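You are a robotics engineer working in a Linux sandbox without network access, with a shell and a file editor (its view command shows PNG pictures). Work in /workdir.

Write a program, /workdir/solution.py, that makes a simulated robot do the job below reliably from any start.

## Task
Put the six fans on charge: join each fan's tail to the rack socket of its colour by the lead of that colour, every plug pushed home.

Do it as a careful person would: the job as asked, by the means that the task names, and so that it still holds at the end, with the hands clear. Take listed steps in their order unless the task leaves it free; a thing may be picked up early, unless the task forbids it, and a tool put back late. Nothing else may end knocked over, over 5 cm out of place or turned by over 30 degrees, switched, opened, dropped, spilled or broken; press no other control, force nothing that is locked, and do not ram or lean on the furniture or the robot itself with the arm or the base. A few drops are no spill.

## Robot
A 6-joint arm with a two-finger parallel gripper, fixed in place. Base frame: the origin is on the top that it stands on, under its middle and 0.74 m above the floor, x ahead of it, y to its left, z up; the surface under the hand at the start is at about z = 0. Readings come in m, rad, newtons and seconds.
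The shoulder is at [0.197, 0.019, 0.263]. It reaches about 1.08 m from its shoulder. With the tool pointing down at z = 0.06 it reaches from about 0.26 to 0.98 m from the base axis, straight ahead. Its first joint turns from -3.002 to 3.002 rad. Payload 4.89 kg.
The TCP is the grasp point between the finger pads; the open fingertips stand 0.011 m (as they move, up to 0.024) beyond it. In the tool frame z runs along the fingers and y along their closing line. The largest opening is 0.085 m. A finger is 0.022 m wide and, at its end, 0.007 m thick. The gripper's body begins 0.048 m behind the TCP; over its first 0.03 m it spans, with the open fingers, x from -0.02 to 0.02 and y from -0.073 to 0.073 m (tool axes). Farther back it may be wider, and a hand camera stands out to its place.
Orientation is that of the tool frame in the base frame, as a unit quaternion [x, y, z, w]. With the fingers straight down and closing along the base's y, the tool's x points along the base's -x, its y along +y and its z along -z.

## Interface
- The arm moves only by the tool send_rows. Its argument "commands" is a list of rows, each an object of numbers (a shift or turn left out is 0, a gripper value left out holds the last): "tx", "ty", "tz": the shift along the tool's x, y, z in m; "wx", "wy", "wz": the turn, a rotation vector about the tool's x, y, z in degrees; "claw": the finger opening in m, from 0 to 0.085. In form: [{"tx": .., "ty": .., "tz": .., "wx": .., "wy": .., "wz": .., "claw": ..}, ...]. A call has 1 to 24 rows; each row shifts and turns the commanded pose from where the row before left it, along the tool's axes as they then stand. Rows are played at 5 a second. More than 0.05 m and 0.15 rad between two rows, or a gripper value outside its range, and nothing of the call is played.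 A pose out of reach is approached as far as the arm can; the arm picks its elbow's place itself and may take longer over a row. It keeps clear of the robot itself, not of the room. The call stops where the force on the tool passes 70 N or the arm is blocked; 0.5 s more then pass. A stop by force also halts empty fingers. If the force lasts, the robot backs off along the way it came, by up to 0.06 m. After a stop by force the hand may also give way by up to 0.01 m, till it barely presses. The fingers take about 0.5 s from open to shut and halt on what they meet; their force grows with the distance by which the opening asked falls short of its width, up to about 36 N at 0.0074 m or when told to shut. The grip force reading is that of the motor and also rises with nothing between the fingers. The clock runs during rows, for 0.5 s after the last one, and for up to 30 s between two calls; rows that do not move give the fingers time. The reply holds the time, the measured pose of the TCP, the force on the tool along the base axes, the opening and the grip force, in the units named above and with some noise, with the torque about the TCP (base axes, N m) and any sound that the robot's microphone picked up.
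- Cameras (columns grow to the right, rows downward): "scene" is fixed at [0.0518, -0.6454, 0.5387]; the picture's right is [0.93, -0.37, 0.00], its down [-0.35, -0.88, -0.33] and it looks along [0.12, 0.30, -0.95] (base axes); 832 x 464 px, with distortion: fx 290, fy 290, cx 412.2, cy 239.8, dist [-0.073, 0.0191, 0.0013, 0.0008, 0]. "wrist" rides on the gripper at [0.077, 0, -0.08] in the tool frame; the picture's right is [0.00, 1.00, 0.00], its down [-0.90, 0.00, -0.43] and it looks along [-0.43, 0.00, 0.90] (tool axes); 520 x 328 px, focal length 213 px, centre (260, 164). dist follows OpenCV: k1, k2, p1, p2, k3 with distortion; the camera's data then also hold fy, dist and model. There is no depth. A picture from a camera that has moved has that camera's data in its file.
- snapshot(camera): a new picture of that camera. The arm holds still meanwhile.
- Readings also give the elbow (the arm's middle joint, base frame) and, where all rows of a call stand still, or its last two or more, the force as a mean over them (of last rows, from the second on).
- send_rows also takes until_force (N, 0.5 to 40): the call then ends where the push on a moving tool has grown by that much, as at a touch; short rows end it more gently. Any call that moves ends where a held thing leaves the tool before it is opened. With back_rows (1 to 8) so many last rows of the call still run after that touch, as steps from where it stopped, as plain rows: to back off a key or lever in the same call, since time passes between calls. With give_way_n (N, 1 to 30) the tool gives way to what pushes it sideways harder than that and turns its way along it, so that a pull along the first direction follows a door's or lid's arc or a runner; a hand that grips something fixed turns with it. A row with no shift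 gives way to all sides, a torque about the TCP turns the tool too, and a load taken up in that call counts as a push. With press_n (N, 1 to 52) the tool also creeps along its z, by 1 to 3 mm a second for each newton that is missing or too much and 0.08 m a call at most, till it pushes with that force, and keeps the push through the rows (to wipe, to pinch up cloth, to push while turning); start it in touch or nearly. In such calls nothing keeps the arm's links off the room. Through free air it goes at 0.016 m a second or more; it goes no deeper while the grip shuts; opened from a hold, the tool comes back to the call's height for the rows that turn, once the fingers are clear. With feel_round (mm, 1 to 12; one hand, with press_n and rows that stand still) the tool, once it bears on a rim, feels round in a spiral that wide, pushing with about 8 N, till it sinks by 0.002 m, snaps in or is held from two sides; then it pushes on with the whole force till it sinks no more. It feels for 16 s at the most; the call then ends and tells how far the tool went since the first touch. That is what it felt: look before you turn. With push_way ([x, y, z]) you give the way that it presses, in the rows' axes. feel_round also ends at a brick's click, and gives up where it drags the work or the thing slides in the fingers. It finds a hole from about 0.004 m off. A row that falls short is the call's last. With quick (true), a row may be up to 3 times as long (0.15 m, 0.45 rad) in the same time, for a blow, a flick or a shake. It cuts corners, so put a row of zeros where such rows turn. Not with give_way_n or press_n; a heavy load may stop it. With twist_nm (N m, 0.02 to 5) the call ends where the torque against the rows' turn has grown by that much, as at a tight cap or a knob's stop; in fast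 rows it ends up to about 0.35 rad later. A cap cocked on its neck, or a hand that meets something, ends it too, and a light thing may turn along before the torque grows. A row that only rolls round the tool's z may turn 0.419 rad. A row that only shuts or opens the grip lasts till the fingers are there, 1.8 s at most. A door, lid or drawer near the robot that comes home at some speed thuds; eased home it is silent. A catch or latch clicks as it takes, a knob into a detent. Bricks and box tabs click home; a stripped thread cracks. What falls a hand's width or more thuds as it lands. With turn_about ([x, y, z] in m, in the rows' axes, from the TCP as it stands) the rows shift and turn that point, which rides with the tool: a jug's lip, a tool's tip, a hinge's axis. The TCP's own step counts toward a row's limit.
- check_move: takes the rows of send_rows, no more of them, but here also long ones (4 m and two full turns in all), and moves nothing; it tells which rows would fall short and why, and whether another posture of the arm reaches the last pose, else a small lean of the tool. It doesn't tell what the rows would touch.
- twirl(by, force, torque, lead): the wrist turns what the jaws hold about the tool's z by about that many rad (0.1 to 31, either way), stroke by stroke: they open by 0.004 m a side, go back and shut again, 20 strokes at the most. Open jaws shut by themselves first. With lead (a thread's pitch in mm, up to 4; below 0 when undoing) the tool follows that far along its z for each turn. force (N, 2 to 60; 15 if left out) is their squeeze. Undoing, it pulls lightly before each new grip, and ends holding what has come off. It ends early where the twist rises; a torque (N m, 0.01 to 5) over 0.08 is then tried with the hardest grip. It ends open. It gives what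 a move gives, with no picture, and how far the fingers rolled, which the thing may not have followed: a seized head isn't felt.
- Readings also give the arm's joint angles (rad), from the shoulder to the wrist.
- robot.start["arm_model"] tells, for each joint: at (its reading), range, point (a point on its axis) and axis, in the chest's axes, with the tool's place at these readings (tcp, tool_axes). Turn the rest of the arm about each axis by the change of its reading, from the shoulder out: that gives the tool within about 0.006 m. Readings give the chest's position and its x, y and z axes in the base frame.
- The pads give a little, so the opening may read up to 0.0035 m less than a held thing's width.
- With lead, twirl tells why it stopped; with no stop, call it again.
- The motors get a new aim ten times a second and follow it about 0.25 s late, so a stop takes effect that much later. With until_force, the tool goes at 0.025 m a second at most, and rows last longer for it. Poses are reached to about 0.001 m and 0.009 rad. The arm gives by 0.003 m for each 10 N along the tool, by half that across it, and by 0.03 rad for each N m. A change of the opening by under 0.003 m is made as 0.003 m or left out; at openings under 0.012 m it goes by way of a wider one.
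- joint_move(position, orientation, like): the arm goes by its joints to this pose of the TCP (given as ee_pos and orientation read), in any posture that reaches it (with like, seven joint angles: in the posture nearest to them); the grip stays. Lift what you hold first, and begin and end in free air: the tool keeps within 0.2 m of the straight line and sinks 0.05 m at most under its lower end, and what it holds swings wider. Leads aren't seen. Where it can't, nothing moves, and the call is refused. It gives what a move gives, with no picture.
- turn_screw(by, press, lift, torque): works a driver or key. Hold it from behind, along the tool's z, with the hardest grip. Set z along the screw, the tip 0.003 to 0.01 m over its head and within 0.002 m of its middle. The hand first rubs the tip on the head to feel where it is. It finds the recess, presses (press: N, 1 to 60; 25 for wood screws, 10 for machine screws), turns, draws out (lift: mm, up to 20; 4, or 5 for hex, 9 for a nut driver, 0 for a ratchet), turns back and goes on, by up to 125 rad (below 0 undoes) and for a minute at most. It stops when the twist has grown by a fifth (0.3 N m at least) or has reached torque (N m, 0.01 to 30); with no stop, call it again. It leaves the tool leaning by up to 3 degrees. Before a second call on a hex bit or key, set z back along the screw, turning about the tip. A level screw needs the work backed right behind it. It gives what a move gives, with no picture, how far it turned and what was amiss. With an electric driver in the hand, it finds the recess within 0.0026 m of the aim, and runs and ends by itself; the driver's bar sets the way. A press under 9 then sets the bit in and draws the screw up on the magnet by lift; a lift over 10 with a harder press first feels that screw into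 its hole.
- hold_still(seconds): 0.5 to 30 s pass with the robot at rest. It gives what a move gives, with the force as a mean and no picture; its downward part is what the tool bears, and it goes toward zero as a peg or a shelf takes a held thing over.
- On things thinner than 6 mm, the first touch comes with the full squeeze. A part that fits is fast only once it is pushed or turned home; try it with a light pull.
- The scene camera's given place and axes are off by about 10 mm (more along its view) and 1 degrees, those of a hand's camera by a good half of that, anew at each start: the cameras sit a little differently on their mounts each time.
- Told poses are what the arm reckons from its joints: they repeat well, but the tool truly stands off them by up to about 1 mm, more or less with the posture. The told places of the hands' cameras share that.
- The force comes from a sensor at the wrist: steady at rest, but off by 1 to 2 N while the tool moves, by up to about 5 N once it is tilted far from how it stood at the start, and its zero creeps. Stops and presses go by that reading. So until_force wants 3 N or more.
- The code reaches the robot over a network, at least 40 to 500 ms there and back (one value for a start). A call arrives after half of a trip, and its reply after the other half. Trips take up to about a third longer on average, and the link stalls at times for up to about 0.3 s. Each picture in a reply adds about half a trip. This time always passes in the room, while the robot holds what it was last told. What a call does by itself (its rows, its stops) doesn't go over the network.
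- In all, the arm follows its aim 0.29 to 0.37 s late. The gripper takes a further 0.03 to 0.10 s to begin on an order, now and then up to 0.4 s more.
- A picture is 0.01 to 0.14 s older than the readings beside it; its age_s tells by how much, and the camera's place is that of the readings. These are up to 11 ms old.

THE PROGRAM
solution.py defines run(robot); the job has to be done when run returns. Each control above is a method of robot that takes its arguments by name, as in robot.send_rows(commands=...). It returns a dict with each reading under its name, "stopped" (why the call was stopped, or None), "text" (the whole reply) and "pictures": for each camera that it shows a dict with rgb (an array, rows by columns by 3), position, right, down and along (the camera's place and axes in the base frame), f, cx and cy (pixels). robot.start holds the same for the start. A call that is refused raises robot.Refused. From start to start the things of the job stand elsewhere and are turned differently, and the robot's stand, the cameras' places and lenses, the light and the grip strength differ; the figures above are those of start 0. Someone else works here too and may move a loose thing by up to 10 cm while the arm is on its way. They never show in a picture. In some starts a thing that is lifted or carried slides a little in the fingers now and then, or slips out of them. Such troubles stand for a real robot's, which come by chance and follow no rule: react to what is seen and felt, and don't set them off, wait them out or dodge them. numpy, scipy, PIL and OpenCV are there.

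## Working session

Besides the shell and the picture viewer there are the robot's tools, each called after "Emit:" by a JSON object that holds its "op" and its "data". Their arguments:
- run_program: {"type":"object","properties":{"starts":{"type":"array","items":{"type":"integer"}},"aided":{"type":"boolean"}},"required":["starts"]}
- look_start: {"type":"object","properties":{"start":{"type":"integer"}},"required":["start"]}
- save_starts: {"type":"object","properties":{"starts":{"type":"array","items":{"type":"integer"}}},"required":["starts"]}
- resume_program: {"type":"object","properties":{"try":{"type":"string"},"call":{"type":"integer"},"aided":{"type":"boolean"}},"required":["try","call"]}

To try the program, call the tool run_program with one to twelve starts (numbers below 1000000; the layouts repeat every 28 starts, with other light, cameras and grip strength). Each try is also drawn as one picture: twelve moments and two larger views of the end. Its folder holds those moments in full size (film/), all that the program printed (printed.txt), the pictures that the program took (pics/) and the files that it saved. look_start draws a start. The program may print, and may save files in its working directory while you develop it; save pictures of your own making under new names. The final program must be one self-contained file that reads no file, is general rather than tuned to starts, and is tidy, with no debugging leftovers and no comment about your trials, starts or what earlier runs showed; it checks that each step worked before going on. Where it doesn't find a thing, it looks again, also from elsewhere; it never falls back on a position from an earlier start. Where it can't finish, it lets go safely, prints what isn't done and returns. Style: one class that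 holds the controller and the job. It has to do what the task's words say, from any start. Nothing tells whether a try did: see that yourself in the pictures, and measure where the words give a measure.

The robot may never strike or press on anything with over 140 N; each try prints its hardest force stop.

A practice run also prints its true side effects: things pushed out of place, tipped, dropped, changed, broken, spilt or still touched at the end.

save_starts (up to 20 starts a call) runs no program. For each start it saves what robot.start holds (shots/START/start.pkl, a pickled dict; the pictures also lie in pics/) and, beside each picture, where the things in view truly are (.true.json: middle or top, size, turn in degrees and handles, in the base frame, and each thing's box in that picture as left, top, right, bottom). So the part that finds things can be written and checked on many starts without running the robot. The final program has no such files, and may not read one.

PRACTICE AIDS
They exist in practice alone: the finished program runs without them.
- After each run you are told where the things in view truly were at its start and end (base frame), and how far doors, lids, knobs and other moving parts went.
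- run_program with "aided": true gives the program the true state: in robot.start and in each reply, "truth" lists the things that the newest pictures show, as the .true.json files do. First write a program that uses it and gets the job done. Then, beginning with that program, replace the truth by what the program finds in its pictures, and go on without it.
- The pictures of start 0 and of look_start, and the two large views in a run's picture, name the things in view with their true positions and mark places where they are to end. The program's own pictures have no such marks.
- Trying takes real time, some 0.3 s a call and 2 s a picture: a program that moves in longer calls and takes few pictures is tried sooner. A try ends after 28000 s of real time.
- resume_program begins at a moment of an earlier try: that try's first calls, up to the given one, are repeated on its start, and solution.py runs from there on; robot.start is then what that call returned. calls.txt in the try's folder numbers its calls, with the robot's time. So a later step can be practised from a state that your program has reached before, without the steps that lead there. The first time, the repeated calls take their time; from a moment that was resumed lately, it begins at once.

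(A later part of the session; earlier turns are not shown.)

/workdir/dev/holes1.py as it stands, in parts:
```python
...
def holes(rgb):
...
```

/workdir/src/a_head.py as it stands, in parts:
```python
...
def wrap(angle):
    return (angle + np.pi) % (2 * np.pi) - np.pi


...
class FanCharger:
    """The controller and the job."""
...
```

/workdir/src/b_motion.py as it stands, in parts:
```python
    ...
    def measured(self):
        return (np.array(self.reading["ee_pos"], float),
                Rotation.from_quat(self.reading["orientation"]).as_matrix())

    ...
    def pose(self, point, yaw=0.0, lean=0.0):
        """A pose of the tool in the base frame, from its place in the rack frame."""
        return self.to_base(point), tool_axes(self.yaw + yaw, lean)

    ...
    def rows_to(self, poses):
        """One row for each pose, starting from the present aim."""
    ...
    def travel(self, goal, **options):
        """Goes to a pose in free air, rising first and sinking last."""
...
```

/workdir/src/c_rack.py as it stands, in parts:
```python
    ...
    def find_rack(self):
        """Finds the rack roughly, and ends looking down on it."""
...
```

```bash
cd /workdir && ls -la . src dev runs
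```

```text
.:
total 60
drwxr-xr-x  8 agent agent  4096 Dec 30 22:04 .
drwxr-xr-x 22 root  root   4096 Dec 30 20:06 ..
drwxr-xr-x  2 agent agent  4096 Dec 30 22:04 dev
drwxr-xr-x  2 agent agent  4096 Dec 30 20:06 pics
drwxr-xr-x 16 agent agent  4096 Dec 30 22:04 runs
drwxr-xr-x 30 agent agent  4096 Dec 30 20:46 shots
-rw-r--r--  1 agent agent 21618 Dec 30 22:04 solution.py
drwxr-xr-x  2 agent agent  4096 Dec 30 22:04 src
drwxr-xr-x  3 agent agent  4096 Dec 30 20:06 start0

dev:
total 16396
drwxr-xr-x 2 agent agent    4096 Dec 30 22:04 .
drwxr-xr-x 8 agent agent    4096 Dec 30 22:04 ..
-rw-r--r-- 1 agent agent 1728424 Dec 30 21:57 a.png
-rw-r--r-- 1 agent agent    2568 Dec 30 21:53 base.py
-rw-r--r-- 1 agent agent     195 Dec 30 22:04 build.sh
-rw-r--r-- 1 agent agent    1127 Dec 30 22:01 col.py
-rw-r--r-- 1 agent agent     497 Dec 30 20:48 grid.py
-rw-r--r-- 1 agent agent    1153 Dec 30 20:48 holes0.py
-rw-r--r-- 1 agent agent    2199 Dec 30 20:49 holes1.py
-rw-r--r-- 1 agent agent     115 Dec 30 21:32 last.sh
-rw-r--r-- 1 agent agent     449 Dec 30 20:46 lay.py
-rw-r--r-- 1 agent agent 2677900 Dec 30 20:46 m_s0.png
-rw-r--r-- 1 agent agent 2557208 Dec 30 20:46 m_s18.png
-rw-r--r-- 1 agent agent  329833 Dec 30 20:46 m_s27.png
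-rw-r--r-- 1 agent agent 2641377 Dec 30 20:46 m_s9.png
-rw-r--r-- 1 agent agent 2185188 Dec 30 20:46 m_w0.png
-rw-r--r-- 1 agent agent 2158454 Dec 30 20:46 m_w18.png
-rw-r--r-- 1 agent agent  263494 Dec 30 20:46 m_w27.png
-rw-r--r-- 1 agent agent 2177894 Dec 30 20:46 m_w9.png
-rw-r--r-- 1 agent agent    1063 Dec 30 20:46 mont.py
-rw-r--r-- 1 agent agent    1198 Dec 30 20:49 rect.py
-rw-r--r-- 1 agent agent     445 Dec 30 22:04 t0.py
-rw-r--r-- 1 agent agent    1918 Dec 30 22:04 t_collect.py

runs:
total 64
drwxr-xr-x 16 agent agent 4096 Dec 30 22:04 .
drwxr-xr-x  8 agent agent 4096 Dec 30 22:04 ..
drwxr-xr-x  3 agent agent 4096 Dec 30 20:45 002_start1
drwxr-xr-x  4 agent agent 4096 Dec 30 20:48 004_start0
drwxr-xr-x  4 agent agent 4096 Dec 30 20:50 005_start0
drwxr-xr-x  4 agent agent 4096 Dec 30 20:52 006_start0
drwxr-xr-x  4 agent agent 4096 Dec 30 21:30 007_start0
drwxr-xr-x  4 agent agent 4096 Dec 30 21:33 008_start0
drwxr-xr-x  4 agent agent 4096 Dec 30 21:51 009_start0
drwxr-xr-x  4 agent agent 4096 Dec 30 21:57 010_start0
drwxr-xr-x  4 agent agent 4096 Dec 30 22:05 011_start12
drwxr-xr-x  4 agent agent 4096 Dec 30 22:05 011_start15
drwxr-xr-x  4 agent agent 4096 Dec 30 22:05 011_start20
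drwxr-xr-x  4 agent agent 4096 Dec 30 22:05 011_start26
drwxr-xr-x  4 agent agent 4096 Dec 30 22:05 011_start5
drwxr-xr-x  4 agent agent 4096 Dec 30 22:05 011_start7

src:
total 36
drwxr-xr-x 2 agent agent 4096 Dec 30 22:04 .
drwxr-xr-x 8 agent agent 4096 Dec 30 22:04 ..
-rw-r--r-- 1 agent agent 2305 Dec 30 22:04 a_head.py
-rw-r--r-- 1 agent agent 8596 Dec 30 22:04 b_motion.py
-rw-r--r-- 1 agent agent 8799 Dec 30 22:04 c_rack.py
```

```bash
cd /workdir && cat src/a_head.py src/b_motion.py
```

```text
"""Puts six fans on charge: each lead's large plug goes into the rack socket of its
colour and its small plug into the tail of the fan of that colour.

Lengths are in m and angles in rad. The rack frame has its origin on the table under
the middle of the row of sockets, x into the rack's face, y to the left and z up.
"""
from types import SimpleNamespace

import cv2
import numpy as np
from scipy.optimize import least_squares
from scipy.spatial.transform import Rotation

COLOURS = ("white", "pink", "green", "blue", "yellow", "purple")
UP = np.array([0.0, 0.0, 1.0])

# The rack, in its own frame: a socket and a fan's port for each colour, left to right.
HOLES = {(colour, kind): np.array([0.0, 0.275 - 0.110 * i + aside, height])
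         for i, colour in enumerate(COLOURS)
         for kind, aside, height in (("large", 0.0, 0.026), ("small", 0.053, 0.060))}
FAN_TOP = 0.074

# The arm and its hand.
FIRST_JOINT = np.array([0.06, 0.0, 0.263])
WRIST_BEHIND, WRIST_ASIDE, WRIST_LINK = 0.242, 0.133, 0.100
SPAN = (0.158, 0.810)      # from the shoulder to the first wrist joint
ROLL_RANGE = 3.02          # of the last joint, either way
CAMERA = np.array([0.077, 0.0, -0.080])
FINGERTIP = 0.0233         # beyond the TCP, when nearly shut
CLEAR = 0.118              # TCP height at which the fingers pass over everything


def turn(vector):
    return Rotation.from_rotvec(vector).as_matrix()


def wrap(angle):
    return (angle + np.pi) % (2 * np.pi) - np.pi


def heading(yaw):
    return np.array([np.cos(yaw), np.sin(yaw), 0.0])


def tool_axes(yaw, lean=0.0):
    """Fingers down, camera looking towards yaw; lean tips the fingers that way."""
    left = heading(yaw + np.pi / 2)
    along = heading(yaw) * np.sin(lean) - UP * np.cos(lean)
    return np.column_stack([np.cross(left, along), left, along])


def yaw_of(axes):
    return np.arctan2(-axes[0, 1], axes[1, 1])


class Trouble(Exception):
    """A step that did not work."""


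class FanCharger:
    """The controller and the job."""

    def __init__(self, robot):
        self.robot = robot
        self.reading = robot.start
        self.aim, self.aim_axes = self.measured()
        self.mount = np.zeros(6)
        self.origin, self.yaw = np.zeros(3), 0.0
        self.holes = {key: place.copy() for key, place in HOLES.items()}

    # ------------------------------------------------------------------ motion

    def measured(self):
        return (np.array(self.reading["ee_pos"], float),
                Rotation.from_quat(self.reading["orientation"]).as_matrix())

    def to_base(self, point):
        return self.origin + np.asarray(point, float) @ turn(UP * self.yaw).T

    def to_rack(self, point):
        return (np.asarray(point, float) - self.origin) @ turn(UP * self.yaw)

    def pose(self, point, yaw=0.0, lean=0.0):
        """A pose of the tool in the base frame, from its place in the rack frame."""
        return self.to_base(point), tool_axes(self.yaw + yaw, lean)

    @staticmethod
    def within_reach(position, axes):
        """The position, moved towards or away from the arm's foot until it is in reach."""
        wrist = position - WRIST_BEHIND * axes[:, 2] - FIRST_JOINT
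        near, far = (np.hypot(np.sqrt(max(span ** 2 - wrist[2] ** 2, 0.012 ** 2)) + WRIST_LINK,
                              WRIST_ASIDE) for span in SPAN)
        radius = np.hypot(*wrist[:2])
        outward = np.array([wrist[0], wrist[1], 0.0]) / radius
        return position + outward * (np.clip(radius, max(near, 0.25), far) - radius)

    @staticmethod
    def roll_joint(position, axes):
        """The last joint's angle at a pose with the fingers roughly down."""
        wrist = position - WRIST_BEHIND * axes[:, 2] - FIRST_JOINT
        aside = np.arcsin(min(1.0, WRIST_ASIDE / np.hypot(*wrist[:2])))
        return wrap(np.arctan2(wrist[1], wrist[0]) - aside - yaw_of(axes))

    def rows_to(self, poses):
        """One row for each pose, starting from the present aim."""
        rows, position, axes = [], self.aim, self.aim_axes
        for next_position, next_axes in poses:
            shift = axes.T @ (next_position - position)
            twist = np.degrees(Rotation.from_matrix(axes.T @ next_axes).as_rotvec())
            rows.append(dict(zip(("tx", "ty", "tz", "wx", "wy", "wz"),
                                 map(float, np.r_[shift, twist]))))
            position, axes = next_position, next_axes
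        return rows

    def path(self, goals, step, exact):
        """Short steps through the goals, turning the way round that the wrist allows."""
        poses, (position, axes) = [], (self.aim, self.aim_axes)
        for goal, goal_axes in goals:
            if not exact:
                goal = self.within_reach(goal, goal_axes)
            swing = wrap(yaw_of(goal_axes) - yaw_of(axes))
            rolled = self.roll_joint(goal, goal_axes) - self.roll_joint(position, axes)
            if abs(rolled) > 1.0 and abs(rolled + swing) > np.pi:
                swing -= 2 * np.pi * np.sign(swing)
            tilt = Rotation.from_matrix(axes.T @ turn(-UP * swing) @ goal_axes).as_rotvec()
            count = int(np.ceil(max(np.linalg.norm(goal - position) / step, 1,
                                    (abs(swing) + np.linalg.norm(tilt)) / min(0.14, 4 * step + 0.03))))
            for part in np.arange(1, count + 1) / count:
                between = position + part * (goal - position)
                between_axes = turn(UP * swing * part) @ axes @ turn(tilt * part)
                poses.append((between if exact else self.within_reach(between, between_axes),
                              between_axes))
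            position, axes = poses[-1]
        evened, last = [], self.aim
        for position, axes in poses:
            count = int(np.linalg.norm(position - last) / 0.049) + 1
            evened += [(last + (position - last) * (i + 1) / count, axes) for i in range(count)]
            last = position
        return evened

    def move(self, *goals, claw=None, step=0.04, rest=0, exact=False, **options):
        """Moves through the goals; tells whether the tool got there unhindered."""
        poses = self.path(goals, step, exact)
        poses += [poses[-1] if poses else (self.aim, self.aim_axes)] * rest
        for first in range(0, len(poses), 24):
            batch = poses[first:first + 24]
            rows = self.rows_to(batch)
            if claw is not None:
                rows[0]["claw"] = float(claw)
            self.reading = self.robot.send_rows(commands=rows, **options)
            if not self.follow(batch):
                return False
        return True

    def follow(self, poses):
        """Keeps the aim in step with the robot's after a call; False if it ended early."""
        position, axes = self.measured()
        start, (self.aim, self.aim_axes) = self.aim, poses[-1]
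        off = position - self.aim
        twist = Rotation.from_matrix(self.aim_axes.T @ axes).as_rotvec()
        if self.reading["stopped"]:
            way = self.aim - start
            straight = np.linalg.norm(twist) < 0.06 and np.linalg.norm(way) > 1e-4
            along = start + way * ((position - start) @ way) / (way @ way) if straight else position
            if straight and np.linalg.norm(along - position) < 0.004:
                self.aim = along
            else:
                self.aim, self.aim_axes = position, axes
            return False
        if np.linalg.norm(self.reading["contact_force"]) > 5.0:
            return True
        short = np.linalg.norm(off) > 0.004 or np.linalg.norm(twist) > 0.025
        trust = 1.0 if short else 0.3
        self.aim, self.aim_axes = self.aim + trust * off, self.aim_axes @ turn(trust * twist)
        return not short

    def grip(self, opening):
        self.move(claw=opening, rest=2)
        return self.reading["finger_gap"]

    def reaches(self, *poses):
        """Whether the arm can take these poses one after the other."""
        if any(abs(self.roll_joint(*pose)) > ROLL_RANGE for pose in poses):
            return False
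        lead_in = self.path(poses[:1], 0.04, False)
        lead_in = lead_in[::len(lead_in) // 12 + 1]
        return "would fall short" not in self.robot.check_move(
            commands=self.rows_to(lead_in + list(poses)))

    def travel(self, goal, **options):
        """Goes to a pose in free air, rising first and sinking last."""
        height = max(CLEAR, min(self.aim[2], goal[0][2]))
        goals = [goal]
        if goal[0][2] < height - 0.002:
            goals.insert(0, (np.r_[goal[0][:2], height], goal[1]))
        if self.aim[2] < height - 0.002:
            goals.insert(0, (np.r_[self.aim[:2], height], self.aim_axes))
        return self.move(*goals, **options)

    # ----------------------------------------------------------------- cameras

    def as_view(self, picture, on_hand):
        return SimpleNamespace(
            rgb=picture["rgb"], position=np.array(picture["position"], float),
            axes=np.column_stack([picture["right"], picture["down"], picture["along"]]),
            focal=np.array([picture["f"], picture.get("fy", picture["f"])]),
            centre=np.array([picture["cx"], picture["cy"]]) - 0.5,
            dist=picture.get("dist"), on_hand=on_hand, gap=self.reading["finger_gap"], seen=None)

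    def look(self, camera="wrist"):
        return self.as_view(self.robot.snapshot(camera=camera)["pictures"][camera],
                            camera == "wrist")

    def eye(self, view):
        """A view's true place and axes, with the hand camera's mounting error taken out."""
        if not view.on_hand:
            return view.position, view.axes
        return view.position + view.axes @ self.mount[:3], view.axes @ turn(self.mount[3:])

    def project(self, view, points):
        """Pixels of points given in the base frame; far outside for those out of view."""
        position, axes = self.eye(view)
        local = (points - position) @ axes
        flat = local[..., :2] / np.maximum(local[..., 2:], 1e-3)
        if view.dist is not None:
            k1, k2, p1, p2, k3 = view.dist
            x, y = flat[..., 0], flat[..., 1]
            r2 = np.minimum(x * x + y * y, 3.5)
            radial = 1 + r2 * (k1 + r2 * (k2 + r2 * k3))
            flat = np.stack([x * radial + 2 * p1 * x * y + p2 * (r2 + 2 * x * x),
                             y * radial + 2 * p2 * x * y + p1 * (r2 + 2 * y * y)], -1)
        return np.where(local[..., 2:] > 0.01, flat * view.focal + view.centre, -1e4)

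    def sample(self, view, image, points, outside=0, mode=cv2.INTER_LINEAR):
        """An image of this view, read off at a grid of points in the base frame."""
        pixels = np.clip(self.project(view, points), -1e4, 1e4).astype(np.float32)
        return cv2.remap(image, pixels[..., 0], pixels[..., 1], mode,
                         borderMode=cv2.BORDER_CONSTANT, borderValue=outside)
```

```bash
cd /workdir && cat src/c_rack.py dev/t_collect.py dev/build.sh dev/last.sh dev/grid.py
```

```text
    # ---------------------------------------------------------------- the rack

    @staticmethod
    def hue_masks(rgb):
        """Rough masks of the five bright colours, for a first search in the whole room."""
        hue, strength, value = cv2.split(cv2.cvtColor(rgb.astype(np.float32) / 255, cv2.COLOR_RGB2HSV))
        bright = value > 0.42
        return {"pink": bright & ((hue > 315) | (hue < 2)) & (strength > 0.14) & (strength < 0.6),
                "green": bright & (hue > 115) & (hue < 165) & (strength > 0.2),
                "blue": (value > 0.6) & (hue > 200) & (hue < 225) & (strength > 0.42),
                "yellow": bright & (hue > 40) & (hue < 68) & (strength > 0.3),
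                "purple": bright & (hue > 250) & (hue < 300) & (strength > 0.2)}

    def match_fans(self, views):
        """Lays the row of fans over the views: (about how many match, origin, yaw)."""
        cell, count = 0.008, 300
        ticks = (np.arange(count) - count / 2) * cell
        grid = np.stack([*np.meshgrid(ticks, ticks, indexing="ij"), np.full((count, count), FAN_TOP)], -1)
        maps = {}
        for view in views:
            for colour, mask in self.hue_masks(view.rgb).items():
                flat = self.sample(view, cv2.GaussianBlur(mask.astype(np.float32), (0, 0), 1.0), grid)
                maps[colour] = np.maximum(maps.get(colour, 0), cv2.GaussianBlur(flat, (0, 0), 0.7))
        maps = {colour: np.pad(flat, 60) for colour, flat in maps.items()}
        marks = [(depth, 0.0, 0.2) for depth in (0.01, 0.035, 0.075, 0.125, 0.15)]
        marks += [(-0.035, 0.0, -0.15), (0.04, 0.055, -0.3), (0.04, -0.055, -0.3)]
        best = (0.0, None, None)
        for yaw in np.radians(np.arange(0, 360, 2.0)):
            score = np.zeros((count, count), np.float32)
            for colour, flat in maps.items():
                fan = 0.0
                for depth, aside, weight in marks:
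                    spot = depth * heading(yaw) + (HOLES[colour, "small"][1] + aside) * heading(yaw + np.pi / 2)
                    i, j = np.round(spot[:2] / cell).astype(int) + 60
                    fan = fan + weight * flat[i:i + count, j:j + count]
                score += np.minimum(fan / 0.6, 1.0) * 0.8 + fan * 0.2
            i, j = np.unravel_index(score.argmax(), score.shape)
            if score[i, j] > best[0]:
                best = (float(score[i, j]), np.array([ticks[i], ticks[j], 0.0]), yaw)
        return best

    def swing_to(self, position, axes):
        """Goes to a far pose high up, in an arc round the arm's foot."""
        height = max(self.aim[2], position[2])
        start, end = (complex(*(place - FIRST_JOINT)[:2]) for place in (self.aim, position))
        rolls = self.roll_joint(self.aim, self.aim_axes), self.roll_joint(position, axes)
        goals = [(np.r_[self.aim[:2], height], self.aim_axes)]
        for part in np.linspace(0, 1, 7)[1:]:
            spot = np.exp((1 - part) * np.log(start) + part * np.log(end))
            place = np.array([spot.real + FIRST_JOINT[0], spot.imag + FIRST_JOINT[1], height])
            roll = (1 - part) * rolls[0] + part * rolls[1]
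            goals.append((place, tool_axes(self.roll_joint(place, tool_axes(0.0)) - roll)))
        return self.move(*goals, (position, axes))

    def find_rack(self):
        """Finds the rack roughly, and ends looking down on it."""
        views = [self.as_view(picture, name == "wrist")
                 for name, picture in self.robot.start["pictures"].items()]
        rolls = [-2.4, -1.2, 0.0, 1.2, 2.4]
        for _ in range(9):
            score, origin, yaw = self.match_fans(views)
            if score >= 2.0:
                self.origin, self.yaw = origin, yaw
                self.swing_to(*self.pose((-0.09, 0.0, 0.32)))
                views = [self.look(), self.look("scene")]
                score, origin, yaw = self.match_fans(views[:1])
                if score >= 3.0:
                    self.origin, self.yaw = origin, yaw
                    return
                if self.match_fans(views)[0] >= 2.0:
                    continue
            if not rolls:
                break
            place = np.r_[self.aim[:2], 0.42]
            yaw = self.roll_joint(place, tool_axes(0.0)) - rolls.pop()
            self.move((place, self.aim_axes), (place, tool_axes(yaw, 0.3)))
            views += [self.look(), self.look("scene")]
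        raise Trouble("the rack was not found")

    @staticmethod
    def dark_holes(rgb):
        """The middles of small black patches that have a bright surround."""
        value = rgb.max(2).astype(np.float32)
        around = cv2.morphologyEx(value, cv2.MORPH_CLOSE, np.ones((15, 15), np.uint8))
        count, labels, stats, _ = cv2.connectedComponentsWithStats(
            ((value < 0.5 * around) & (around > 70)).astype(np.uint8))
        found = []
        for index in range(1, count):
            left, top, width, height, area = stats[index]
            if (not 12 < area < 500 or min(left, top) < 5
                    or left + width > value.shape[1] - 5 or top + height > value.shape[0] - 5):
                continue
            window = np.s_[top - 4:top + height + 4, left - 4:left + width + 4]
            patch, own = value[window], (labels[window] == index).astype(np.uint8)
            near, inner, outer = (cv2.dilate(own, np.ones((size, size), np.uint8)) > 0 for size in (3, 5, 7))
            surround = patch[outer & ~inner]
            light, dark = np.median(surround), np.percentile(patch[own > 0], 30)
            if np.percentile(surround, 5) < 0.55 * light or dark > 0.36 * light:
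                continue
            weight = np.clip((0.75 * light - patch) / (0.75 * light - dark), 0, 1) * near
            rows, columns = np.indices(patch.shape)
            found.append(np.array([(weight * columns).sum(), (weight * rows).sum()]) / weight.sum()
                         + (left - 4, top - 4))
        return np.array(found).reshape(-1, 2)

    def adjust_rack(self, views, spots):
        """Fits the rack's pose, its holes and the camera's mount to the holes seen."""
        keys = list(HOLES)
        nominal = np.array([HOLES[key] for key in keys])
        start = np.r_[self.origin, self.yaw]

        def apply(values):
            self.mount = values[:6]
            self.origin, self.yaw = start[:3] + values[6:9], start[3] + values[9]
            places = nominal + (values[10:].reshape(-1, 3) if len(values) > 10 else 0.0)
            self.holes = dict(zip(keys, places))
            return [self.project(view, self.to_base(places)) for view in views]

        def misfit(values, pairs, slack):
            pixels = apply(values)
            errors = np.array([pixels[i][hole] - spot for i, hole, spot in pairs]).ravel()
            errors = errors / np.sqrt(1 + np.abs(errors) / slack)
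            doubt = np.r_[[0.006] * 3, [0.012] * 3, 0.1, 0.1, 0.003, 0.3, [0.0004] * (len(values) - 10)]
            return np.r_[errors / 0.3, values / doubt]

        values = np.r_[self.mount, np.zeros(4)]
        for gate, slack in ((35, 3.0), (14, 1.0), (5, 0.5), (2.5, 0.5)):
            pairs = []
            for i, pixels in enumerate(apply(values)):
                for hole, pixel in enumerate(pixels):
                    apart = np.linalg.norm(spots[i] - pixel, axis=1)
                    if len(apart) and apart.min() < gate:
                        pairs.append((i, hole, spots[i][apart.argmin()]))
            if len(pairs) < 20:
                apply(np.zeros(10))
                return False
            if gate < 3:
                values = np.r_[values, np.zeros(nominal.size)]
            values = least_squares(misfit, values, args=(pairs, slack), x_scale=0.001, max_nfev=25).x
        apply(values)
        return len({hole for _, hole, _ in pairs}) >= 9

    def measure_rack(self):
        """Looks at the holes from many sides, which also calibrates the hand camera."""
        stations = [(-0.05, 0.24, 0.12, 0.0, 0.0), (-0.03, 0.17, 0.12, 0.0, 0.6),
                    (-0.03, 0.08, 0.13, -0.6, 0.3), (-0.05, 0.02, 0.12, 0.0, 0.0),
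                    (-0.03, -0.03, 0.13, 0.6, 0.3), (-0.03, -0.15, 0.12, 0.0, 0.6),
                    (-0.05, -0.20, 0.12, 0.0, 0.0), (-0.04, -0.14, 0.13, -0.5, 0.0)]
        views, spots = [], []
        for shift in (0.0, 0.04):
            for x, y, z, yaw, lean in stations:
                goal = self.pose((x - shift / 2, y - shift, z), yaw, lean)
                if abs(self.roll_joint(*goal)) < ROLL_RANGE:
                    self.travel(goal, claw=0.085, rest=1)
                    views.append(self.look())
                    spots.append(self.dark_holes(views[-1].rgb))
            if self.adjust_rack(views, spots):
                return
        raise Trouble("the rack's sockets were not found")


import pickle,time
class Dev(FanCharger):
    def look(self,camera='wrist'):
        r=self.robot.snapshot(camera=camera)
        v=self.as_view(r['pictures'][camera],camera=='wrist'); v.truth=r.get('truth'); self.log.append(v); return v
    def match_fans(self,views):
        t=time.time(); b=super().match_fans(views); print('match',len(views),np.round(b[0],2),b[1],b[2] and np.degrees(b[2]),'%.1fs'%(time.time()-t)); return b
    def follow(self,poses):
        ok=super().follow(poses)
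        if not ok: print('SHORT',self.to_rack(poses[-1][0]).round(3),self.to_rack(self.aim).round(3),self.reading['stopped'],self.reading.get('would fall short'))
        return ok
def run(robot):
    d=Dev(robot); d.log=[]
    try:
        d.find_rack(); d.measure_rack()
        print('rack',d.origin.round(4),np.degrees(d.yaw).round(2),'mount',(d.mount[:3]*1e3).round(1),np.degrees(d.mount[3:]).round(2),'dev',np.abs([d.holes[k]-HOLES[k] for k in HOLES]).max(0).round(4))
        n=len(d.log)
        for y in (-0.22,0.0,0.22):
            d.travel(d.pose((-0.12,y,0.22),0,-0.25),claw=0.0,rest=1); d.look()
        for y in (0.28,0.16,0.04,-0.08,-0.2,-0.3):
            d.travel(d.pose((-0.06,y,0.12)),rest=1); d.look()
        d.travel(d.pose((-0.08,0,0.12)))
        for c,k,back in (('white','small',0.017),('white','large',0.02),('purple','large',0.02)):
            h=d.holes[c,k]
            print(c,k,[(l,d.reaches(d.pose(h+(-0.05,0,0.1),0,l),d.pose(h+(-0.04,0,0.02),0,l),d.pose(h+(-back,0,0.02),0,l))) for l in (0,0.25,-0.25)])
        h=d.holes['white','small']
        for x,y in ((-0.06,-0.008),(-0.09,-0.008),(-0.06,0.015)):
            print('pick',x,y,[(l,d.reaches(d.pose((x,h[1]+y,0.12),0,l),d.pose((x,h[1]+y,0.024),0,l))) for l in (0,0.25,-0.25)])
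    except Trouble as e: print('TROUBLE',e)
    pickle.dump(dict(views=d.log,n=n,mount=d.mount,origin=d.origin,yaw=d.yaw,holes=d.holes),open('log.pkl','wb'))
cd /workdir; cat src/[a-y]_*.py > solution.py; if [ -n "$1" ]; then cat $1 >> solution.py; else cat src/z_run.py >> solution.py; fi; python3 -c "import ast;ast.parse(open('solution.py').read())"
R=$(ls -d runs/* | tail -1); echo $R; cut -c1-${1:-170} $R/printed.txt | sed 's/ T \[[^]]*\]//; s/ real [0-9.]*//'
import sys,cv2,numpy as np
# grid.py out cols scale files...
out,cols,sc=sys.argv[1],int(sys.argv[2]),float(sys.argv[3])
ims=[]
for f in sys.argv[4:]:
    a=cv2.imread(f); a=cv2.resize(a,(int(520*sc),int(328*sc)),interpolation=cv2.INTER_CUBIC if sc>1 else cv2.INTER_AREA)
    cv2.putText(a,f.split('/')[-1][:14],(3,14),0,0.5,(0,255,255),1); ims.append(a)
while len(ims)%cols: ims.append(np.zeros_like(ims[0]))
cv2.imwrite(out,np.vstack([np.hstack(ims[i:i+cols]) for i in range(0,len(ims),cols)]))
```

View /workdir/start0/pics/000_scene.png

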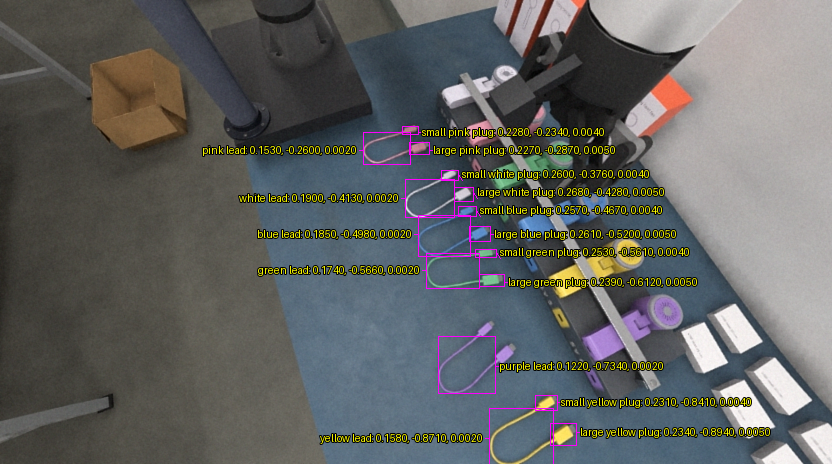

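```bash
cd /workdir && python3 -c "
import pickle,numpy as np
s=pickle.load(open('shots/5/start.pkl','rb'))
print(s.keys())
import pprint
pprint.pprint(s['arm_model'])
for k in s:
    if k not in('pictures','arm_model','text'): print(k,s[k])
"; ls runs/011_start5/pics | head -50; cat runs/011_start5/printed.txt; cat runs/011_start7/printed.txt
```

```text
dict_keys(['stopped', 'text', 'time_s', 'ee_pos', 'orientation', 'contact_force', 'ft_torque', 'finger_gap', 'grasp_force', 'joint angles', 'elbow', 'chest position', 'chest axes', 'pictures', 'arm_model'])
{'at': [1.28002, -0.10996, 0.0, 1.94988, 1.8401, 1.57149, 1.28055],
 'axis': [[0.0, 0.0, 1.0],
          [-0.958, 0.2868, 0.0],
          [0.0, 0.0, 0.0],
          [-0.958, 0.2868, 0.0],
          [0.958, -0.2868, 0.0],
          [-0.2868, -0.958, -0.0003],
          [0.0007, 0.0001, -1.0]],
 'point': [[0.06, 0.0, 0.0],
           [-0.0722, 0.0396, 0.0],
           [-0.0722, 0.0396, 0.0],
           [0.0399, -0.0427, 0.4225],
           [0.1483, 0.3193, 0.3183],
           [0.0266, 0.3558, 0.3183],
           [0.0554, 0.4516, 0.2183]],
 'range': [[-2.96706, 2.96706],
           [-1.65806, 1.95477],
           [0.0, 0.0],
           [0.03491, 2.86234],
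           [-1.15192, 4.76475],
           [-2.96706, 2.96706],
           [-3.05433, 3.05433]],
 'slides': [False, False, False, False, False, False, False],
 'tcp': [0.0555, 0.4516, 0.0762],
 'tool_axes': [[-1.0, 0.0006, -0.0007],
               [0.0006, 1.0, 0.0001],
               [0.0007, 0.0001, -1.0]]}
stopped None
time_s 0.0
ee_pos [0.0556, 0.4517, 0.3393]
orientation [0.0, 1.0, 0.0, 0.0]
contact_force [0.0, 0.0, 0.0]
ft_torque [0.0, 0.0, 0.0]
finger_gap 0.0853
grasp_force 0.2
joint angles [1.279, -0.11, 0.0, 1.95, 1.84, 1.571, 1.281]
elbow [0.04, -0.043, 0.686]
chest position [-0.0, 0.0, 0.263]
chest axes [[1.0, -0.0002, 0.0], [0.0002, 1.0, 0.0], [0.0, 0.0, 1.0]]
000_scene.json
000_scene.png
000_wrist.json
000_wrist.png
004_wrist.json
004_wrist.png
005_scene.json
005_scene.png
007_wrist.json
007_wrist.png
010_wrist.json
010_wrist.png
012_wrist.json
012_wrist.png
015_wrist.json
015_wrist.png
017_wrist.json
017_wrist.png
020_wrist.json
020_wrist.png
022_wrist.json
022_wrist.png
024_wrist.json
024_wrist.png
027_wrist.json
027_wrist.png
029_wrist.json
029_wrist.png
032_wrist.json
032_wrist.png
034_wrist.json
034_wrist.png
036_wrist.json
036_wrist.png
039_wrist.json
039_wrist.png
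041_wrist.json
041_wrist.png
043_wrist.json
043_wrist.png
046_wrist.json
046_wrist.png
match 2 4.86 [0.08  0.552 0.   ] 180.0 0.8s
match 1 4.82 [0.08 0.56 0.  ] 180.0 0.7s
rack [0.0968 0.5662 0.0009] 180.38 mount [-0.5 -8.8 -7. ] [-0.14 -0.24 -0.  ] dev [0.0001 0.0001 0.0002]
white small [(0, False), (0.25, False), (-0.25, False)]
white large [(0, True), (0.25, True), (-0.25, True)]
purple large [(0, True), (0.25, True), (-0.25, True)]
pick -0.06 -0.008 [(0, False), (0.25, True), (-0.25, False)]
pick -0.09 -0.008 [(0, False), (0.25, True), (-0.25, False)]
pick -0.06 0.015 [(0, False), (0.25, False), (-0.25, False)]
match 2 4.38 [0.144 0.48  0.   ] 178.0 0.5s
match 1 4.38 [0.112 0.528 0.   ] 174.0 0.7s
rack [0.0876 0.5194 0.0006] 178.99 mount [ 1.3 -1.9  4.5] [ 0.21  0.35 -0.23] dev [0.0001 0.0001 0.0002]
SHORT [-0.12  0.22  0.22] [-0.12   0.206  0.22 ] None None
SHORT [-0.062  0.273  0.12 ] [-0.114  0.213  0.211] None None
white small [(0, False), (0.25, False), (-0.25, False)]
white large [(0, False), (0.25, False), (-0.25, False)]
purple large [(0, True), (0.25, True), (-0.25, True)]
pick -0.06 -0.008 [(0, False), (0.25, False), (-0.25, False)]
pick -0.09 -0.008 [(0, False), (0.25, False), (-0.25, False)]
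pick -0.06 0.015 [(0, False), (0.25, False), (-0.25, False)]
```

```bash
cd /workdir
cat > dev/t_reach.py <<'E'

def run(robot):
    d=FanCharger(robot)
    d.find_rack()
    d.origin,d.yaw=np.array([0.0876,0.5194,0.0006]),np.radians(178.99)
    d.travel(d.pose((-0.08,0.1,0.25)))
    print(d.reading['joint angles'])
    def chk(tag,*poses):
        r=robot.check_move(commands=d.rows_to(list(poses)))
        print(tag,{k:v for k,v in r.items() if k not in('pictures','text') and k not in d.reading}, r['text'][:400])
    h=d.holes['white','small']
    for yaw in (0,np.pi):
      for l in (0,0.5,0.8,-0.5,-0.8):
        chk('port yaw%.1f lean %.1f'%(yaw,l),d.pose((-0.08,0.1,0.2),yaw/2,l),d.pose((-0.08,0.1,0.2),yaw,l),d.pose(h+(-0.017,0,0.02),yaw,l))
    j=np.array(d.reading['joint angles'])
    like=j.copy(); like[4]-=np.pi; like[5]=-like[5]; like[6]=wrap(like[6]+np.pi)
    for z in (0.25,0.35,0.18):
        p,a=d.pose((-0.08,0.2,z))
        try:
            r=robot.joint_move(position=list(map(float,p)),orientation=list(map(float,Rotation.from_matrix(a).as_quat())),like=list(map(float,like)))
            print('JM',z,r['text'][:600]); d.reading=r; d.aim,d.aim_axes=d.measured()
            if r['joint angles'][5]<0: break
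        except robot.Refused as e: print('refused',z,e)
    chk('port after',d.pose(h+(-0.05,0,0.1)),d.pose(h+(-0.017,0,0.02)))
E
bash dev/build.sh dev/t_reach.py
```

```text
(no output)
```

Emit:
{"op": "run_program", "data": {"starts": [7], "aided": true}}

```text
start 7: the program ran to its end; ended at 19 s after 17 calls; force stops 0; side effects: none; picture: runs/012_start7/film.png
truly, at the start (base frame, m): white lead middle [0.222, 0.365, 0.002]; small white plug middle [0.148, 0.337, 0.004], turned 92.0 degrees; large white plug middle [0.147, 0.39, 0.005], turned 92.0 degrees; pink lead middle [0.309, 0.318, 0.002]; small pink plug middle [0.249, 0.267, 0.004], turned 112.0 degrees; large pink plug middle [0.23, 0.316, 0.005], turned 112.0 degrees; green lead middle [0.223, 0.603, 0.006]; small green plug middle [0.147, 0.576, 0.004], turned 81.0 degrees; large green plug middle [0.156, 0.628, 0.005], turned 81.0 degrees; blue lead middle [0.25, 0.469, 0.002]; small blue plug middle [0.172, 0.459, 0.004], turned 78.0 degrees; large blue plug middle [0.184, 0.511, 0.005], turned 78.0 degrees; yellow lead middle [0.239, 0.814, 0.002]; large yellow plug middle [0.174, 0.86, 0.005], turned 75.0 degrees; purple lead middle [0.289, 0.654, 0.003]; small purple plug middle [0.217, 0.621, 0.005], turned 95.0 degrees
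truly, at the end (base frame, m): white lead middle [0.222, 0.365, 0.002]; small white plug middle [0.148, 0.337, 0.004], turned 92.0 degrees; large white plug middle [0.147, 0.39, 0.005], turned 92.0 degrees; pink lead middle [0.309, 0.318, 0.002]; small pink plug middle [0.249, 0.267, 0.004], turned 112.0 degrees; large pink plug middle [0.23, 0.316, 0.005], turned 112.0 degrees; green lead middle [0.223, 0.603, 0.006]; small green plug middle [0.147, 0.576, 0.004], turned 81.0 degrees; large green plug middle [0.156, 0.628, 0.005], turned 81.0 degrees; blue lead middle [0.25, 0.469, 0.002]; small blue plug middle [0.172, 0.459, 0.004], turned 78.0 degrees; large blue plug middle [0.184, 0.511, 0.005], turned 78.0 degrees; yellow lead middle [0.239, 0.814, 0.002]; large yellow plug middle [0.174, 0.86, 0.005], turned 75.0 degrees; purple lead middle [0.289, 0.654, 0.003]; small purple plug middle [0.217, 0.621, 0.005], turned 95.0 degrees
'} would fall short: row 1, 2, 3 (row 1: joint 6 at its end (1 is at the shoulder); short by 0.019 m and 0.628 rad; another posture of the arm reaches the last pose)
port yaw3.1 lean 0.5 {'would fall short': 'row 1, 2, 3 (row 1: joint 6 at its end (1 is at the shoulder); short by 0.017 m and 0.576 rad; another posture of the arm reaches the last pose)'} would fall short: row 1, 2, 3 (row 1: joint 6 at its end (1 is at the shoulder); short by 0.017 m and 0.576 rad; another posture of the arm reaches the last pose)
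port yaw3.1 lean 0.8 {'would fall short': 'row 1, 2, 3 (row 1: joint 6 at its end (1 is at the shoulder); short by 0.015 m and 0.524 rad; no clear posture reaches the last pose from here; it does with the tool turned by [-0.175, 0.0, -0.192] rad about the base axes)'} would fall short: row 1, 2, 3 (row 1: joint 6 at its end (1 is at the shoulder); short by 0.015 m and 0.524 rad; no clear posture reaches the last pose from here; it does with the tool turned by [-0.175, 0.0, -0.192] rad about the base axes)
port yaw3.1 lean -0.5 {'would fall short': 'row 1, 2, 3 (row 1: joint 6 at its end (1 is at the shoulder); short by 0.02 m and 0.663 rad; no clear posture reaches the last pose from here; it does with the tool turned by [-0.227, 0.0, 0.122] rad about the base axes)'} would fall short: row 1, 2, 3 (row 1: joint 6 at its end (1 is at the shoulder); short by 0.02 m and 0.663 rad; no clear posture reaches the last pose from here; it does with the tool turned by [-0.227, 0.0, 0.122] rad about the base axes)
port yaw3.1 lean -0.8 {'would fall short': 'row 1, 2, 3 (row 1: joint 6 at its end (1 is at the shoulder); short by 0.02 m and 0.698 rad; no clear posture reaches the last pose from here; it does with the tool turned by [-0.175, 0.0, 0.192] rad about the base axes)'} would fall short: row 1, 2, 3 (row 1: joint 6 at its end (1 is at the shoulder); short by 0.02 m and 0.698 rad; no clear posture reaches the last pose from here; it does with the tool turned by [-0.175, 0.0, 0.192] rad about the base axes)
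JM 0.25 time_s: 18.4
ee_pos: [0.1645, 0.318, 0.2503]
orientation: [1.0, -0.008, 0.0, -0.001]
contact_force: [-0.3, 0.2, -0.2]
ft_torque: [-0.02, -0.04, 0.0]
finger_gap: 0.0853
grasp_force: 0.1
joint angles: [0.841, 0.152, 0.0, 1.929, -1.061, -1.569, 0.857]
elbow: [0.0971, 0.0519, 0.6829]
chest position: [0.0, 0.0001, 0.2629]
chest axes: [[1.0, 0.0, 0.0], [0.0, 1.0, 0.0], [0.0, 0.0, 1.0]]
port after {'every row is in reach': ''} every row is in reach
```

```bash
cd /workdir && head -7 runs/012_start7/printed.txt | sed "s/{.*}//" | cut -c1-400
```

```text
[1.009, -0.07, 0.0, 2.161, 2.093, 1.573, -2.114]
port yaw0.0 lean 0.0  would fall short: row 3 (row 3: the arm would meet the robot's body; short by 0.072 m and 0.0 rad; another posture of the arm reaches the last pose)
port yaw0.0 lean 0.5  would fall short: row 3 (row 3: the arm would meet the robot's body; short by 0.014 m and 0.0 rad; no clear posture reaches the last pose from here; it does with the tool turned by [0.0, -0.262, 0.0] rad about the base axes)
port yaw0.0 lean 0.8  would fall short: row 3 (row 3: the arm would meet the robot's body; short by 0.014 m and 0.0 rad; no clear posture reaches the last pose from here; it does with the tool turned by [-0.14, -0.175, 0.14] rad about the base axes)
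port yaw0.0 lean -0.5  would fall short: row 3 (row 3: the arm would meet the robot's body; short by 0.086 m and 0.0 rad; another posture of the arm reaches the last pose)
port yaw0.0 lean -0.8  would fall short: row 3 (row 3: the arm would meet the robot's body; short by 0.073 m and 0.0 rad; no clear posture reaches the last pose from here; it does with the tool turned by [-0.175, 0.0, -0.192] rad about the base axes)
port yaw3.1 lean 0.0  would fall short: row 1, 2, 3 (row 1: joint 6 at its end (1 is at the shoulder); short by 0.019 m and 0.628 rad; another posture of the arm reaches the last pose)
```

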